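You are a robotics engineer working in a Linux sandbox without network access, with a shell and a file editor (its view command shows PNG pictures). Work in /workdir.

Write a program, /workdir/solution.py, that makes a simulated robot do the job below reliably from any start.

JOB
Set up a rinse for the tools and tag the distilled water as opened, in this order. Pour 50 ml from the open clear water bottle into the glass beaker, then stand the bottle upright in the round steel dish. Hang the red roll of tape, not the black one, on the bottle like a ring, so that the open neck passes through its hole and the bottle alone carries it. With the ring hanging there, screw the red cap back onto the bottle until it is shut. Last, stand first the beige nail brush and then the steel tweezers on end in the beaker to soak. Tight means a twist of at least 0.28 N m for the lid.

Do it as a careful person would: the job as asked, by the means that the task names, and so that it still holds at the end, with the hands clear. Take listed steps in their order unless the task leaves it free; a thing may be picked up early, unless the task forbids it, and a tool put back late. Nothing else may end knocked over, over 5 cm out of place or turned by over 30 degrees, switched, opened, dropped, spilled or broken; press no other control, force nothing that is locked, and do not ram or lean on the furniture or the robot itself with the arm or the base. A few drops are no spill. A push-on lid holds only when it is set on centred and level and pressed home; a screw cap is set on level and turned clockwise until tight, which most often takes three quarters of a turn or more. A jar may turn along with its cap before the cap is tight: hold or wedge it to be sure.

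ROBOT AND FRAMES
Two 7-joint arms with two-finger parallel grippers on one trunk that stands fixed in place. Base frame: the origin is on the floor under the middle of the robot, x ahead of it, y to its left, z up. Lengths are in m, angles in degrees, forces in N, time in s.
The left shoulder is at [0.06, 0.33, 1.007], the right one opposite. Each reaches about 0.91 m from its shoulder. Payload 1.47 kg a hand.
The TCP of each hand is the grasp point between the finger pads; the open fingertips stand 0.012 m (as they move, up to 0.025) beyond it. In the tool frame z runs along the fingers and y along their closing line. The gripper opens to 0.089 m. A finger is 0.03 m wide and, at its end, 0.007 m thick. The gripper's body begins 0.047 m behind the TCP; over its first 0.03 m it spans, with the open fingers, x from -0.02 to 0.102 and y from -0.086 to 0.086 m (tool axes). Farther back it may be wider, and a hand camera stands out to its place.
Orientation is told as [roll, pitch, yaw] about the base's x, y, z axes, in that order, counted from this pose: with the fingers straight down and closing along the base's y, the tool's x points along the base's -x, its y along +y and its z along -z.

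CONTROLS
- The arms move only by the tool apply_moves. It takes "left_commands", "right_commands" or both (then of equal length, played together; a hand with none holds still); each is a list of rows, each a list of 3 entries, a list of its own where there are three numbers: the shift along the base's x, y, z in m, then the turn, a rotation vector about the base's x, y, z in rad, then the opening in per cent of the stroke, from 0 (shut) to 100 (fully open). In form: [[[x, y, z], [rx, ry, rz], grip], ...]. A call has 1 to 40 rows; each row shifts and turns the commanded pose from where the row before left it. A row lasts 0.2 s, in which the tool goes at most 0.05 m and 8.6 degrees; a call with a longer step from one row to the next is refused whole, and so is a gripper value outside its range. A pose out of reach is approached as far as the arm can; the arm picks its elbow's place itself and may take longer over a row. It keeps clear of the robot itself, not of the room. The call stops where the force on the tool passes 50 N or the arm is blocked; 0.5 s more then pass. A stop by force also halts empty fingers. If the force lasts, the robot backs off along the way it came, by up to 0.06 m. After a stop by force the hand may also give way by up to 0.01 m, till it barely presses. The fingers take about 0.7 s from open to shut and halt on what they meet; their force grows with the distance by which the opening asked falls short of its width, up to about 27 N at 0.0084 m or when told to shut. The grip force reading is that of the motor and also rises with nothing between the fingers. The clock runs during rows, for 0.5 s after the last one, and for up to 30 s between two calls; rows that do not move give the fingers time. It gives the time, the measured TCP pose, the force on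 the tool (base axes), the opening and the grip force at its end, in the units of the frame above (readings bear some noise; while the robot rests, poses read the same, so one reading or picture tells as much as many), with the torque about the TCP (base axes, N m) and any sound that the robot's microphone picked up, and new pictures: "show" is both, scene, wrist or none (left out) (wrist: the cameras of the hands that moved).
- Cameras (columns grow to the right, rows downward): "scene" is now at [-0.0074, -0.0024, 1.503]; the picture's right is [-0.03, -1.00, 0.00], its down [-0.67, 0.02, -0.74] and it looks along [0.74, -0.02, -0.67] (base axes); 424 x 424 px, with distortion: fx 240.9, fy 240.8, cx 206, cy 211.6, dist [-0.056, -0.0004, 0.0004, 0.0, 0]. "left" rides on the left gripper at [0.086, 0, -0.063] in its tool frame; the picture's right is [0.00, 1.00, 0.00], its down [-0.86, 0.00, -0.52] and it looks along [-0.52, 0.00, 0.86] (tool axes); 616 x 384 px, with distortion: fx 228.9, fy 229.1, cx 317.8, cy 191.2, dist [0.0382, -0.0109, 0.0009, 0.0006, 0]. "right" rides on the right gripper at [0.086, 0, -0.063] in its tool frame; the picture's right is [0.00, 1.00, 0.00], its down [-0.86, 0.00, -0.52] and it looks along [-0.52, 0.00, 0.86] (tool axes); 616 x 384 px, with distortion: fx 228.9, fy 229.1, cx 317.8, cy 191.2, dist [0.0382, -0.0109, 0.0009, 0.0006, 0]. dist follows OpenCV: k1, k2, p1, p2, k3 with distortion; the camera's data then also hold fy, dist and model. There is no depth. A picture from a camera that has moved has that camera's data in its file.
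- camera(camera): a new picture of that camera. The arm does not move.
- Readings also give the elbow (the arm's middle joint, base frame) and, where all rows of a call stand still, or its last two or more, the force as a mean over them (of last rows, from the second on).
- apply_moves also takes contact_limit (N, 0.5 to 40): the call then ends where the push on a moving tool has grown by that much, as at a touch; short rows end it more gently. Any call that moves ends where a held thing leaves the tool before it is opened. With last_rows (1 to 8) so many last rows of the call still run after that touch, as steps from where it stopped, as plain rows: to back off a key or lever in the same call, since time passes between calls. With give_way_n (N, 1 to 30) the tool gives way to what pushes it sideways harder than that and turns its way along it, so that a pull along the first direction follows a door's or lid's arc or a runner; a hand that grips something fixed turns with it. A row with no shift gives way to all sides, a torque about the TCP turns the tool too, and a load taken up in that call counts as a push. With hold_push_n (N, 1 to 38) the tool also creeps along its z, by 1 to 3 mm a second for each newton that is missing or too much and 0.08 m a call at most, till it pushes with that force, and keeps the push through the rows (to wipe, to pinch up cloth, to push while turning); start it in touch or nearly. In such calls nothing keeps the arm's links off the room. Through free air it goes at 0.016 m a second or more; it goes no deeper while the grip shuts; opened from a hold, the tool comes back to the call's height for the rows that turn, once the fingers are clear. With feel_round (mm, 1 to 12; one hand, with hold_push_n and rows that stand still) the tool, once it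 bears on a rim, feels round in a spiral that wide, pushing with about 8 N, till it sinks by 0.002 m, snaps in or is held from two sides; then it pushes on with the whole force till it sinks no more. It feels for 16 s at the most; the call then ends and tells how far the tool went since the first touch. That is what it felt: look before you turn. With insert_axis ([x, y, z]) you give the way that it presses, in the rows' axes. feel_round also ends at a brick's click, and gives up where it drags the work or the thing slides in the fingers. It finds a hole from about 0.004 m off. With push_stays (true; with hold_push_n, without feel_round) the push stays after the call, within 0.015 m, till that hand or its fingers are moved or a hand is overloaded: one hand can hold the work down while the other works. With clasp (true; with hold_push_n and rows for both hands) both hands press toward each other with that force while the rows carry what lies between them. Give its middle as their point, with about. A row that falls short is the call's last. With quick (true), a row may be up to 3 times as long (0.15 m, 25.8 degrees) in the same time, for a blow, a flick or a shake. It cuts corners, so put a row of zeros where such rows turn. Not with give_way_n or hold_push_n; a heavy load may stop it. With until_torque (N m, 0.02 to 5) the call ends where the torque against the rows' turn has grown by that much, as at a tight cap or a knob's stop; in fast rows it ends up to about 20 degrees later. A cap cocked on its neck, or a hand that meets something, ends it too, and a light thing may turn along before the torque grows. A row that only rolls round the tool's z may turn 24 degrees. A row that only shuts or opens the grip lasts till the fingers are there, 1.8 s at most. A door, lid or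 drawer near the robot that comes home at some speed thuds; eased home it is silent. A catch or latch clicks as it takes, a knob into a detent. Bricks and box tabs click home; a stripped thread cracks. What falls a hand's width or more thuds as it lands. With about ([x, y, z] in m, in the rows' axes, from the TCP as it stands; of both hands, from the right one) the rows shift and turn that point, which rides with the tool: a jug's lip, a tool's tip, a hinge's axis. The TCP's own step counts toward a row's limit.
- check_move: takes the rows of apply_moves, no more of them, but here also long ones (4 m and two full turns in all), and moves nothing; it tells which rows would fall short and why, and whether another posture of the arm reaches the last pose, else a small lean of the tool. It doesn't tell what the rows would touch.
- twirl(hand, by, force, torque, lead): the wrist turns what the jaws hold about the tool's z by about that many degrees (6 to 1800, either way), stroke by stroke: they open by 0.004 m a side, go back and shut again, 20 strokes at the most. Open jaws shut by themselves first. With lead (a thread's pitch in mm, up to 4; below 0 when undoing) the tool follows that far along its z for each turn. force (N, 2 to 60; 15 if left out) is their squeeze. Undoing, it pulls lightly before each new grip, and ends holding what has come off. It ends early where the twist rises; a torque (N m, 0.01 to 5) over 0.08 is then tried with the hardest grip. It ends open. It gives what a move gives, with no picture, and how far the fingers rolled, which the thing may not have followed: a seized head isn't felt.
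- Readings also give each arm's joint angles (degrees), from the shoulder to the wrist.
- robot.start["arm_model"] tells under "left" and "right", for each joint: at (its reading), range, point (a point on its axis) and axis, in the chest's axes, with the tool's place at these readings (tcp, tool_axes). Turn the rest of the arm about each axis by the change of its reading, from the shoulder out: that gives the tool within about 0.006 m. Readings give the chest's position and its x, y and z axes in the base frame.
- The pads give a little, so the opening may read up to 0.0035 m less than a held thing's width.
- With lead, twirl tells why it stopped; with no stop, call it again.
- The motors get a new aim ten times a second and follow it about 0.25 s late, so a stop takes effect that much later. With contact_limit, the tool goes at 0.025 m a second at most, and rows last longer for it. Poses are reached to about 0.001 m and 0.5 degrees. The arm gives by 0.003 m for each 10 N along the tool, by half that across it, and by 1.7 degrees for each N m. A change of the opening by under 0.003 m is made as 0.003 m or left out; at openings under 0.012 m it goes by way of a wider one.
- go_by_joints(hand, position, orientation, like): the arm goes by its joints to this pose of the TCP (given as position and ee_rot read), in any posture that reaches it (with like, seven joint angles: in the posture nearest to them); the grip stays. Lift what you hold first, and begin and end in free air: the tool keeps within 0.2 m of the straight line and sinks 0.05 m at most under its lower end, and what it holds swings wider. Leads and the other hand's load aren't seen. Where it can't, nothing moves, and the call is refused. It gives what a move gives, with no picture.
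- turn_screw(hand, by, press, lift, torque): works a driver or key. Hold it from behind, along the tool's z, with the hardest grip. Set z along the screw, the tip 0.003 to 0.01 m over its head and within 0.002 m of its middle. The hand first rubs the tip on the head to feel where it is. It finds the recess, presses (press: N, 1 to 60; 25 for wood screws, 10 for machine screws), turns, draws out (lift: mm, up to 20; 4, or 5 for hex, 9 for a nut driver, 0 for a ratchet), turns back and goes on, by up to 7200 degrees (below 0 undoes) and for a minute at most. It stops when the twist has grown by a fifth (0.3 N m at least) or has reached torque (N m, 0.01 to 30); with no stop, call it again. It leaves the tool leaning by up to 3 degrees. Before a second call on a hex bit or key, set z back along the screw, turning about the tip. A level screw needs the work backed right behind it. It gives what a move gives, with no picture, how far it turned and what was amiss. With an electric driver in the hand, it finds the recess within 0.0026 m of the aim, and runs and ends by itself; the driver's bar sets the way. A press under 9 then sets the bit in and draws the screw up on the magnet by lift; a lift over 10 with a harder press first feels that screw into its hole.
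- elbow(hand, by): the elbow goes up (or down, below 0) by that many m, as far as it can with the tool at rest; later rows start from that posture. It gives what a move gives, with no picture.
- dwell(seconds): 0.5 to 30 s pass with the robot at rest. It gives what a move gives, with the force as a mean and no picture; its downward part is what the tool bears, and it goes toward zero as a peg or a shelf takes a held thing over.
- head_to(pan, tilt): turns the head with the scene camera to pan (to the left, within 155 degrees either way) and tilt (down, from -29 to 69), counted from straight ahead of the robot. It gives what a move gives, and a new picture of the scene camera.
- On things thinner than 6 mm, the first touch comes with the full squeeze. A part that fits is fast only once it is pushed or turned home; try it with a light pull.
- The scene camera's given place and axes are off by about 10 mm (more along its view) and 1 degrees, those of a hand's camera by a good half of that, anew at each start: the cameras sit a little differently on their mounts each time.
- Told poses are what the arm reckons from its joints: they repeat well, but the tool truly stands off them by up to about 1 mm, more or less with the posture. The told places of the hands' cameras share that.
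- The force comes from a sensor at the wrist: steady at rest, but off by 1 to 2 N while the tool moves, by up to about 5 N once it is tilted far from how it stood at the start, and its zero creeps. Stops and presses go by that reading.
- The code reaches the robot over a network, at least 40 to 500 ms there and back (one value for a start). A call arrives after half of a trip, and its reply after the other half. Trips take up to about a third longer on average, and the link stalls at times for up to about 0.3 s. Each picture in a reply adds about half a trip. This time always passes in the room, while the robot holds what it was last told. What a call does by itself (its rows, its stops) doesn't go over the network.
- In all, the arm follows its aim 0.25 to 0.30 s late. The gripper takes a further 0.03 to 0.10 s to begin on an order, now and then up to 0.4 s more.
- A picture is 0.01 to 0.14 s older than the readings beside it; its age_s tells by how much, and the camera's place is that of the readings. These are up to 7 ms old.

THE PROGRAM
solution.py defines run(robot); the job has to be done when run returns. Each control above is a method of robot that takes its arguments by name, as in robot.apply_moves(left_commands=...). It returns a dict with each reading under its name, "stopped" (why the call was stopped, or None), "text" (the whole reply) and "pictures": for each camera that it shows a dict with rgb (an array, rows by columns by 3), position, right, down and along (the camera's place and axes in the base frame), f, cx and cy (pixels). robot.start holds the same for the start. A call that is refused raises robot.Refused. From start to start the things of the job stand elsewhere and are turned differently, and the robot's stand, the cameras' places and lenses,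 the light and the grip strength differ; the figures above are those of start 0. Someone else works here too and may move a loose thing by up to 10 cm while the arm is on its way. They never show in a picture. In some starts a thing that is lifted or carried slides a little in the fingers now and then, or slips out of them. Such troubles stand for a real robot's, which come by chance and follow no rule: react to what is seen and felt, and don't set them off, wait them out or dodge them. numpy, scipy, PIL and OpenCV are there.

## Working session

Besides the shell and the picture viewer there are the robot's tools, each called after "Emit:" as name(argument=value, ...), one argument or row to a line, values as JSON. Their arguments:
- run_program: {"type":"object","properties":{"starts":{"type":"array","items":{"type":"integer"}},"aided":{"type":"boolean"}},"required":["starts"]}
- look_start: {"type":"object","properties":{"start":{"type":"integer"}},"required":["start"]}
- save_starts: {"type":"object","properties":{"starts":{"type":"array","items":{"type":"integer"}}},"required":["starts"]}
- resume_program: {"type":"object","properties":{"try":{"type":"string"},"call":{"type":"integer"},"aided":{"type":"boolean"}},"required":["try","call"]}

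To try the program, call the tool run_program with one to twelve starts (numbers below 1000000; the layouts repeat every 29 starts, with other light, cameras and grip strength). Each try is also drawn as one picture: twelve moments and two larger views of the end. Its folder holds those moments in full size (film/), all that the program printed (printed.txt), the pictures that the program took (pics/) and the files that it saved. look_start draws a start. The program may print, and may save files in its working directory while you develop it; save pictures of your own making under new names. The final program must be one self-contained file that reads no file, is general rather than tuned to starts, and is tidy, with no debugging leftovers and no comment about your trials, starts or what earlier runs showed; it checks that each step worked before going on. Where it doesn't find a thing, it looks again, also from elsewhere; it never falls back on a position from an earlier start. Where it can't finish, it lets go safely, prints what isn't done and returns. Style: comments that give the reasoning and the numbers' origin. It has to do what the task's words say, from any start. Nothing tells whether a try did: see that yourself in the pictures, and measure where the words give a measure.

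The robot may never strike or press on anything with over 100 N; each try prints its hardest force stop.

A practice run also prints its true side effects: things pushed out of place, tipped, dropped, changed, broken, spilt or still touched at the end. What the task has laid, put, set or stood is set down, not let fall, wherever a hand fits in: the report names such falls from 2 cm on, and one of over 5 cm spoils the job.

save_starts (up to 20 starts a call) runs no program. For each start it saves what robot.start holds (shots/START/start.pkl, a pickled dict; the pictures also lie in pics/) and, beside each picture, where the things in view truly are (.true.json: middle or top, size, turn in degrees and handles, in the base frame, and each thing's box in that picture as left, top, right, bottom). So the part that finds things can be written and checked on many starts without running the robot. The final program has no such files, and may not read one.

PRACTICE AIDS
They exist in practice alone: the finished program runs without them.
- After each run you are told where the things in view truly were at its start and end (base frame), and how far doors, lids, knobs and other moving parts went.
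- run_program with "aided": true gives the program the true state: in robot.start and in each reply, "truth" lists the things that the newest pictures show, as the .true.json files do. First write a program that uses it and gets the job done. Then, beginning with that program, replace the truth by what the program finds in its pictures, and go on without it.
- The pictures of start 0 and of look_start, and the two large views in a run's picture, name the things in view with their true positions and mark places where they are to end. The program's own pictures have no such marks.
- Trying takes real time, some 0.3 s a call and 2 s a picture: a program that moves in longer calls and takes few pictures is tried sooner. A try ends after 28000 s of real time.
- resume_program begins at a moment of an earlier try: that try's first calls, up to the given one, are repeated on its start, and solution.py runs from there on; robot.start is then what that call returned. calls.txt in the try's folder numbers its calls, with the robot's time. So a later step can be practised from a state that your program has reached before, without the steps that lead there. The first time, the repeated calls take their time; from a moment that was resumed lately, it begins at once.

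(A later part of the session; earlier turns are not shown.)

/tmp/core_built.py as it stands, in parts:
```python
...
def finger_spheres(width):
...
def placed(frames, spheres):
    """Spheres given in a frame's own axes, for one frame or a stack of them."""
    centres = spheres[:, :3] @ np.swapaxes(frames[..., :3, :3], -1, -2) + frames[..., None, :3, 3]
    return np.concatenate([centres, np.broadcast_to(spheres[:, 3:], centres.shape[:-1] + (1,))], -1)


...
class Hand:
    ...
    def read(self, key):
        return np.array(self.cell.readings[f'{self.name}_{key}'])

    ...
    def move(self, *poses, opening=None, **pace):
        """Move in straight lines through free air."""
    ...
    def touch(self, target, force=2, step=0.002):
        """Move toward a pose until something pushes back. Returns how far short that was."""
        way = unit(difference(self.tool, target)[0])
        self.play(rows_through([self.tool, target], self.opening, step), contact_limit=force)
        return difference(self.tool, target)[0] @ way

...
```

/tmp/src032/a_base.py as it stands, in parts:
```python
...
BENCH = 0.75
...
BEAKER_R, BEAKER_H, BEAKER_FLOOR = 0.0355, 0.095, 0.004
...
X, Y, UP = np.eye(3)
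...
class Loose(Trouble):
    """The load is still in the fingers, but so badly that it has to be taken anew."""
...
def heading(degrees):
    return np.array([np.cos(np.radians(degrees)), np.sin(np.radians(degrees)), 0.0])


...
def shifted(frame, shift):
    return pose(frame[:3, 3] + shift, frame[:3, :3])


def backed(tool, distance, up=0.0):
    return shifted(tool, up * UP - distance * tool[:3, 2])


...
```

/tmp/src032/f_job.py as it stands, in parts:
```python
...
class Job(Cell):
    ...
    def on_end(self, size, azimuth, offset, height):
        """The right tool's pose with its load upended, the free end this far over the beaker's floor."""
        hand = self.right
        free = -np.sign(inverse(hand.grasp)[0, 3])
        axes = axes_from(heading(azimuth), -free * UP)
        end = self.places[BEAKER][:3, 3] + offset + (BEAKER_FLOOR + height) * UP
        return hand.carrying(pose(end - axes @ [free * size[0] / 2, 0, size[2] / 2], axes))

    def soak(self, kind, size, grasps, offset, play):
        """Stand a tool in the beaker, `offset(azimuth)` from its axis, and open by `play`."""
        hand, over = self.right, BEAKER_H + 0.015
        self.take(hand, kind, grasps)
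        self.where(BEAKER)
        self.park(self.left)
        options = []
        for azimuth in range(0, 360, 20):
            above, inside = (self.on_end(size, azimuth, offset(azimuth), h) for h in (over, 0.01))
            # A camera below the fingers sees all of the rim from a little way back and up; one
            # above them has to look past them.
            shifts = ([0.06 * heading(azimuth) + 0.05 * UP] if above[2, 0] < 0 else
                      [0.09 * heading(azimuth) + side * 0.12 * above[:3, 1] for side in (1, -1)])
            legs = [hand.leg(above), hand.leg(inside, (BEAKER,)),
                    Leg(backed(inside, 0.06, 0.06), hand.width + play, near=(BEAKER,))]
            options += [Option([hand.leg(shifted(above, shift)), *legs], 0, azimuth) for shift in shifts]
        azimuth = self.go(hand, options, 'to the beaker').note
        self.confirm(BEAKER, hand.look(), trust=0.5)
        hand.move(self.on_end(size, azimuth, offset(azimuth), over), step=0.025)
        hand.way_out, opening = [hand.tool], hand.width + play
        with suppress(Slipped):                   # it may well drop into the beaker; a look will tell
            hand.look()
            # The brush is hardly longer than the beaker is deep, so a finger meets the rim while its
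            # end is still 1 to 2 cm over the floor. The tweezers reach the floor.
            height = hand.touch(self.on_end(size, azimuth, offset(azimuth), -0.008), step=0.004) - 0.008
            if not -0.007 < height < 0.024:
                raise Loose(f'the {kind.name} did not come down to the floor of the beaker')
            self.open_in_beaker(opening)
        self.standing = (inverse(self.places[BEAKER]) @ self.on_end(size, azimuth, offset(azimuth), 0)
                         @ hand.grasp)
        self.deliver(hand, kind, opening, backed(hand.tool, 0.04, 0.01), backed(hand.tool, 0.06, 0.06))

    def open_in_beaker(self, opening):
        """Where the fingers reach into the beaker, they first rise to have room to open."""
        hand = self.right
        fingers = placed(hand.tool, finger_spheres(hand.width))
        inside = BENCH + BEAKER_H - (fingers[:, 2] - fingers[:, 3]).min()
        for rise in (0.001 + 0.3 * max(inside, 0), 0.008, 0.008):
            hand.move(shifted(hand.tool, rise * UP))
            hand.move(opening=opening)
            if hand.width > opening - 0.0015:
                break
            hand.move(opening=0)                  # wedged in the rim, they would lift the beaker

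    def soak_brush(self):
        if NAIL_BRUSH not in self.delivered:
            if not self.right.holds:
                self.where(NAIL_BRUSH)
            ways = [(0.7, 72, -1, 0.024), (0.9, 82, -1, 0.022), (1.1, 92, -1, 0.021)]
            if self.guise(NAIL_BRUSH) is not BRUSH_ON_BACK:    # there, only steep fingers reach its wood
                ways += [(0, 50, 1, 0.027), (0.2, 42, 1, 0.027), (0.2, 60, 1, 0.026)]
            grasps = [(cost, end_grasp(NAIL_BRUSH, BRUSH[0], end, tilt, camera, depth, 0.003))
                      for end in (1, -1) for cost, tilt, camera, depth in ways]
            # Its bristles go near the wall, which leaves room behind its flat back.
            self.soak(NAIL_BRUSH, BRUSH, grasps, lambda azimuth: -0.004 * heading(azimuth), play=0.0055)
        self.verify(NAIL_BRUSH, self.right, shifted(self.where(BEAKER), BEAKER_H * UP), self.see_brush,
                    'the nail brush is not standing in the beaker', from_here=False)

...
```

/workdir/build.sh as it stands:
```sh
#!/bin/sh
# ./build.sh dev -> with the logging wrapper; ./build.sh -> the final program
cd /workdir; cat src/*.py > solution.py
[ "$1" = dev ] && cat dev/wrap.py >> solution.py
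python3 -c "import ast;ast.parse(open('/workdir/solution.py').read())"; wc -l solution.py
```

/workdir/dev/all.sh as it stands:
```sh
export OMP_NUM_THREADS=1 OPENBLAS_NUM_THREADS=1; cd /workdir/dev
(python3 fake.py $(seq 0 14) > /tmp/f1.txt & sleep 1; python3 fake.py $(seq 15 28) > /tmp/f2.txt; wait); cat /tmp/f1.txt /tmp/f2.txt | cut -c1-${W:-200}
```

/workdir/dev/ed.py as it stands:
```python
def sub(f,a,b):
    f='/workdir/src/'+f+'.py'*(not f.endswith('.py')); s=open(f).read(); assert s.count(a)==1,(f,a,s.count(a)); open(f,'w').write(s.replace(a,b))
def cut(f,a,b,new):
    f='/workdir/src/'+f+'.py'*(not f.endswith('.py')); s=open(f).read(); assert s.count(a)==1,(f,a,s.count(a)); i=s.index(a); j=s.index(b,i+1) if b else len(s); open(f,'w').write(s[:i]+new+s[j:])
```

```bash
cd /workdir/dev; cat > e160.py <<'E'
from ed import *
sub('f_job', "hand, over = self.right, BEAKER_H + 0.015\n",
    "hand, over = self.right, BEAKER_H + 0.03  # its end may hang 2 cm lower than it seems to\n")
sub('f_job', "[0.06 * heading(azimuth) + 0.05 * UP] if above", "[0.06 * heading(azimuth) + 0.035 * UP] if above")
s = open('/workdir/src/f_job.py').read()
a = s.index("            # The brush is hardly longer than the beaker is deep")
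b = s.index("        self.standing = (inverse")
s = s[:a] + "            self.let_into_beaker(self.on_end(size, azimuth, offset(azimuth), 0), opening)\n" + s[b:]
a = s.index("    def open_in_beaker")
b = s.index("    def soak_brush")
s = s[:a] + '''    def let_into_beaker(self, standing, opening):
        """Lower the load toward the tool's pose in which it would stand on the floor, and open.

        The tweezers reach the floor. The brush is hardly longer than the beaker is deep, so its last
        1 to 2 cm are left to it: fingers that reach 10 mm into the beaker can wedge in the rim.
        """
        hand = self.right
        fingers = placed(standing, finger_spheres(hand.width))
        inside = BENCH + BEAKER_H - (fingers[:, 2] - fingers[:, 3]).min()
        lowest = max(inside - 0.006, -0.008)
        short = hand.touch(shifted(standing, lowest * UP), step=0.004)
        if not -0.007 < lowest + short < 0.024:
            raise Loose(f'the {hand.holds.name} did not come down to the floor of the beaker')
        if short > 0.001:                         # take the push off
            hand.move(shifted(hand.tool, 0.002 * UP))
        for _ in range(2):
            hand.move(opening=opening)
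            if hand.width > opening - 0.0015:
                break
            hand.move(opening=0)                  # the rim is in the way: try higher and farther in
            hand.move(backed(hand.tool, -0.003, 0.008))

''' + s[b:]
open('/workdir/src/f_job.py', 'w').write(s)
E
PYTHONPATH=. python3 e160.py; cd ..; sed -n '/def soak(self/,/def soak_brush/p' src/f_job.py; sed -n 107,116p src/a_base.py; grep -n "open_in_beaker" -r src dev/wrap.py dev/fake.py; awk 'length>108' src/*.py
```

```text
    def soak(self, kind, size, grasps, offset, play):
        """Stand a tool in the beaker, `offset(azimuth)` from its axis, and open by `play`."""
        hand, over = self.right, BEAKER_H + 0.03  # its end may hang 2 cm lower than it seems to
        self.take(hand, kind, grasps)
        self.where(BEAKER)
        self.park(self.left)
        options = []
        for azimuth in range(0, 360, 20):
            above, inside = (self.on_end(size, azimuth, offset(azimuth), h) for h in (over, 0.01))
            # A camera below the fingers sees all of the rim from a little way back and up; one
            # above them has to look past them.
            shifts = ([0.06 * heading(azimuth) + 0.035 * UP] if above[2, 0] < 0 else
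                      [0.09 * heading(azimuth) + side * 0.12 * above[:3, 1] for side in (1, -1)])
            legs = [hand.leg(above), hand.leg(inside, (BEAKER,)),
                    Leg(backed(inside, 0.06, 0.06), hand.width + play, near=(BEAKER,))]
            options += [Option([hand.leg(shifted(above, shift)), *legs], 0, azimuth) for shift in shifts]
        azimuth = self.go(hand, options, 'to the beaker').note
        self.confirm(BEAKER, hand.look(), trust=0.5)
        hand.move(self.on_end(size, azimuth, offset(azimuth), over), step=0.025)
        hand.way_out, opening = [hand.tool], hand.width + play
        with suppress(Slipped):                   # it may well drop into the beaker; a look will tell
            hand.look()
            self.let_into_beaker(self.on_end(size, azimuth, offset(azimuth), 0), opening)
        self.standing = (inverse(self.places[BEAKER]) @ self.on_end(size, azimuth, offset(azimuth), 0)
                         @ hand.grasp)
        self.deliver(hand, kind, opening, backed(hand.tool, 0.04, 0.01), backed(hand.tool, 0.06, 0.06))

    def let_into_beaker(self, standing, opening):
        """Lower the load toward the tool's pose in which it would stand on the floor, and open.

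        The tweezers reach the floor. The brush is hardly longer than the beaker is deep, so its last
        1 to 2 cm are left to it: fingers that reach 10 mm into the beaker can wedge in the rim.
        """
        hand = self.right
        fingers = placed(standing, finger_spheres(hand.width))
        inside = BENCH + BEAKER_H - (fingers[:, 2] - fingers[:, 3]).min()
        lowest = max(inside - 0.006, -0.008)
        short = hand.touch(shifted(standing, lowest * UP), step=0.004)
        if not -0.007 < lowest + short < 0.024:
            raise Loose(f'the {hand.holds.name} did not come down to the floor of the beaker')
        if short > 0.001:                         # take the push off
            hand.move(shifted(hand.tool, 0.002 * UP))
        for _ in range(2):
            hand.move(opening=opening)
            if hand.width > opening - 0.0015:
                break
            hand.move(opening=0)                  # the rim is in the way: try higher and farther in
            hand.move(backed(hand.tool, -0.003, 0.008))

    def soak_brush(self):
def shifted(frame, shift):
    return pose(frame[:3, 3] + shift, frame[:3, :3])


def backed(tool, distance, up=0.0):
    return shifted(tool, up * UP - distance * tool[:3, 2])


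def at_height(frame, z):
    return shifted(frame, (z - frame[2, 3]) * UP)
```

```bash
cd /workdir; export OMP_NUM_THREADS=1 OPENBLAS_NUM_THREADS=1; ./build.sh dev; cd dev; cat sm.sh; (timeout 400 python3 smoke.py 033_start365 2>&1 | tail -4)
```

```text
2566 solution.py
# compact summary of a fake batch: counts of notes, and the first trouble of each failure
W=3000 sh all.sh > /tmp/all.txt; echo "laid: $(grep -o "'laid [a-z ]*'" /tmp/all.txt | sort | uniq -c | tr -s ' \n' ' ')  noway-but-done: $(grep "'done'\]" /tmp/all.txt | grep -c 'no free')"; grep -v "'done'\]" /tmp/all.txt | sed -E "s/ cpu.*\] \[/ /" | python3 -c "
import sys,re
for l in sys.stdin: print('   FAIL',l.split()[0],list(dict.fromkeys(re.findall(r': ([^\x27]*)',l)))[:4])"
poured 48 ml
  differs 175 soak_brush/soak/move [ 0. -0. 15.] [0. 0. 0.]
stand the nail brush in the beaker: the right hand did not get there: out of reach
diverged at 176/209: check_move
```

```bash
cd /workdir/dev; export OMP_NUM_THREADS=1 OPENBLAS_NUM_THREADS=1; timeout 400 sh sm.sh 2>&1 | tail -30 | cut -c1-170
```

```text
laid:  1 'laid bottle' 1 'laid tweezers'   noway-but-done: 0
   FAIL 0 ['the nail brush is not standing in the beaker', 'found no nail brush anywhere', 'stand the nail brush in the beaker; stand the tweezers in the beaker']
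   FAIL 6 ['the nail brush is not standing in the beaker', 'found no nail brush anywhere', 'stand the nail brush in the beaker; stand the tweezers in the beaker']
   FAIL 7 ['the nail brush is not standing in the beaker', 'found no nail brush anywhere', 'stand the nail brush in the beaker; stand the tweezers in the beaker']
   FAIL 8 ['the nail brush is not standing in the beaker', 'found no nail brush anywhere', 'stand the nail brush in the beaker; stand the tweezers in the beaker']
   FAIL 9 ['the nail brush is not standing in the beaker', 'found no nail brush anywhere', 'stand the nail brush in the beaker; stand the tweezers in the beaker']
   FAIL 11 ['the nail brush is not standing in the beaker', 'found no nail brush anywhere', 'stand the nail brush in the beaker; stand the tweezers in the beaker']
   FAIL 12 ['the nail brush is not standing in the beaker', 'found no nail brush anywhere', 'stand the nail brush in the beaker; stand the tweezers in the beaker']
   FAIL 14 ['the nail brush is not standing in the beaker', 'found no nail brush anywhere', 'stand the nail brush in the beaker; stand the tweezers in the beaker']
   FAIL 15 ['the nail brush is not standing in the beaker', 'found no nail brush anywhere', 'stand the nail brush in the beaker; stand the tweezers in the beaker']
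   FAIL 16 ['the nail brush is not standing in the beaker', 'found no nail brush anywhere', 'stand the nail brush in the beaker; stand the tweezers in the beaker']
   FAIL 17 ['the nail brush is not standing in the beaker', 'found no nail brush anywhere', 'stand the nail brush in the beaker; stand the tweezers in the beaker']
   FAIL 19 ['the nail brush is not standing in the beaker', 'found no nail brush anywhere', 'stand the nail brush in the beaker; stand the tweezers in the beaker']
   FAIL 20 ['the nail brush is not standing in the beaker', 'found no nail brush anywhere', 'stand the nail brush in the beaker; stand the tweezers in the beaker']
   FAIL 27 ['the nail brush is not standing in the beaker', 'found no nail brush anywhere', 'stand the nail brush in the beaker; stand the tweezers in the beaker']
   FAIL 28 ['the nail brush is not standing in the beaker', 'found no nail brush anywhere', 'stand the nail brush in the beaker; stand the tweezers in the beaker']
```

```bash
cd /workdir/dev; grep -n -i "beaker\|brush" fake.py | cut -c1-220 | head -20; cat all.sh
```

```text
45:                if k.long and apart(pose(b[:,:3].mean(0)),s.P[BEAKER])>.025: s.carry.setdefault(k.name[:2],[]).append((dt,(b[:,2]+b[:,3]).max()-BENCH,b[:,0].mean()-s.edge))
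88:                if z<({BOTTLE:.764,TAPE:.966,CAP:.991,NAIL_BRUSH:.81,STEEL_TWEEZERS:.814}[k] if apart(s.P[k],s.P[BEAKER if k.long else DISH])<.05 else BENCH)+.001: s.tick(.7); return s.reply(stopped='touch')
104:    C.gauge=lambda view,beaker: None if F.poured<3 else F.poured+F.rng.normal()*.7
127:            once.add(kind); F.held[hand.name]=None; F.w[hand.name]=0; F.shove(kind,(0,.16),1,0.0,at_height(pose(F.P[BEAKER if kind.long else DISH][:3,3]),BENCH)); F.P[kind]=at_height(F.P[kind],BENCH); hand.move(shift
export OMP_NUM_THREADS=1 OPENBLAS_NUM_THREADS=1; cd /workdir/dev
(python3 fake.py $(seq 0 14) > /tmp/f1.txt & sleep 1; python3 fake.py $(seq 15 28) > /tmp/f2.txt; wait); cat /tmp/f1.txt /tmp/f2.txt | cut -c1-${W:-200}
```

```bash
cd /workdir/dev; sed -n '60,122p' fake.py | cut -c1-260
```

```text
            q,cmd,ok=s.track(h,q,cmd,row)
            if not ok: return {h+' hand would fall short':'x'}
        return {}
    def apply_moves(s,left_commands=None,right_commands=None,show=None,contact_limit=None,**kw):
        R={h:r for h,r in zip(HANDS,(left_commands,right_commands)) if r}; cmd={h:s.tool(h) for h in R}; n=len(list(R.values())[0]); assert n<=40
        for i in range(n):
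            for h,rows in R.items():
                row=rows[i]; assert np.linalg.norm(row[0])<=.05 and np.linalg.norm(row[1])<=np.radians(8.6) and 0<=row[2]<=100,row
                s.q[h],cmd[h],ok=s.track(h,s.q[h],cmd[h],row); w=row[2]*STROKE/100
                if w<s.w[h]-1e-6 and not s.held[h] and w<1e-6:
                    tip=backed(s.tool(h),-0.01)[:3,3]
                    for k,p in s.P.items():
                        if k in GRIPS and k not in s.fixed and sphere_gap(np.r_[tip,0][None],placed(p,np.array(k.spheres)))<0.015:
                            w=GRIPS[k].width
                            if not(k is BOTTLE and TAPE in s.fixed): s.held[h]=(k,inverse(s.tool(h))@p)
                            break
                    s.w[h]=w
                elif w>1e-6:
                    if s.held[h]: 
                        if s.P[s.held[h][0]][2,3]<.755 and lean(s.P[s.held[h][0]])<5: s.notes.append('laid '+s.held[h][0].name); s.P[s.held[h][0]][2,3]=BENCH
                        elif s.held[h][0] is not BOTTLE: s.fixed.add(s.held[h][0])
                        else: s.fixed|={DISH}; s.movable.discard(0)
                    s.held[h]=None; s.w[h]=w
                if s.held[h]: s.movable.discard(KINDS.index(s.held[h][0]))
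            s.tick(0.2); d=(backed(s.tool('left'),-.025)[:3,3]-s.P[DISH][:3,3])
            if s.w['left']==0 and d[2]<.04 and .052<np.hypot(*d[:2])<.07: s.P[DISH]=shifted(s.P[DISH],unit(d*[1,1,0])*(np.hypot(*d[:2])-.052)); s.notes+=['laid dish']*('laid dish' not in s.notes)
            if contact_limit and s.held[h]:
                k=s.held[h][0]; z=s.P[k][2,3]
                if z<({BOTTLE:.764,TAPE:.966,CAP:.991,NAIL_BRUSH:.81,STEEL_TWEEZERS:.814}[k] if apart(s.P[k],s.P[BEAKER if k.long else DISH])<.05 else BENCH)+.001: s.tick(.7); return s.reply(stopped='touch')
        s.tick(.7); return s.reply()
    def go_by_joints(s,hand,position,orientation,like): s.q[hand]=np.radians(like); s.tick(3); s.swings+=1; return s.reply()
    def camera(s,camera): s.tick(.3); return dict(t=s.t,pictures={h:None for h in HANDS})
    def dwell(s,seconds): s.tick(seconds+.3); return s.reply()
    def twirl(s,hand,**kw): s.tick(30); s.w[hand]=.0515; s.held[hand]=None; s.fixed.add(CAP); return s.reply(stopped='torque',**{'fingers rolled':300})
def simulate(i,moves=0,seed=0,verbose=False):
    F=Fake(i,moves,seed)
    def base(g): return [k for k in KINDS if k.name==g.name][0]
    def canon(k,p): return p if k.long or lean(p)>20 else pose(p[:3,3])
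    def fit(kind,views,guess,spread,about=None,slack=0):
        kind=base(kind); p=F.P[kind]
        if np.linalg.norm(p[:3,3]-guess[:3,3])>0.014: return guess,0.
        return pose(p[:3,3],guess[:3,:3]),1.
    C.View=FakeView; C.calibrate=lambda v:1000; C.learn_wood=lambda v:None; C.bench_area=lambda v:np.array([[F.edge,-.55],[F.edge+.36,.7]])
    C.fit=fit; C.refine=lambda k,v,g:fit(k,v,g,0); C.finds=lambda g,v,a,floor=BENCH:[(1,canon(k,F.P[k])) for k in [base(g)] if g is k and abs(F.P[k][2,3]-floor)<.02]; C.bench_map=lambda v,f,h,a:(np.ones(np.ceil((a[1]-a[0])/CELL).astype(int)[::-1],np.float32),N
    C.gauge=lambda view,beaker: None if F.poured<3 else F.poured+F.rng.normal()*.7
    looks=[0]
    def fsag(view,place):
        looks[0]+=1
        if str(looks[0]) in os.environ.get('G','').split(','):
            k,g=F.held['right']; F.held['right']=(k,g@pose(-0.038*UP)); F.tick(0)
        return F.P[BOTTLE]
    C.follow_collar=fsag; C.follow_label=lambda v,p:p; C.sight=lambda *a:[[1,1,1]]
    out=[]; C.print=lambda *a:out.append(' '.join(map(str,a))+('' if isinstance(sys.exc_info()[1],(Trouble,type(None))) else 'UNEXPECTED '+traceback.format_exc()))
    go=C.Cell.go
    def go2(self,hand,options,purpose):
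        t0=time.time(); n=F.swings; t=F.t
        try: r=go(self,hand,options,purpose)
        finally:
            if verbose: print(f'  {hand.name} {purpose} cpu {time.time()-t0:.1f} t {F.t-t:.1f} swings {F.swings-n}',np.degrees(hand.posture).round(),hand.tool[:3,3])
        return r
    lift=C.Cell.lift; once=set()
    def lift2(self,hand,kind):
        lift(self,hand,kind)
```

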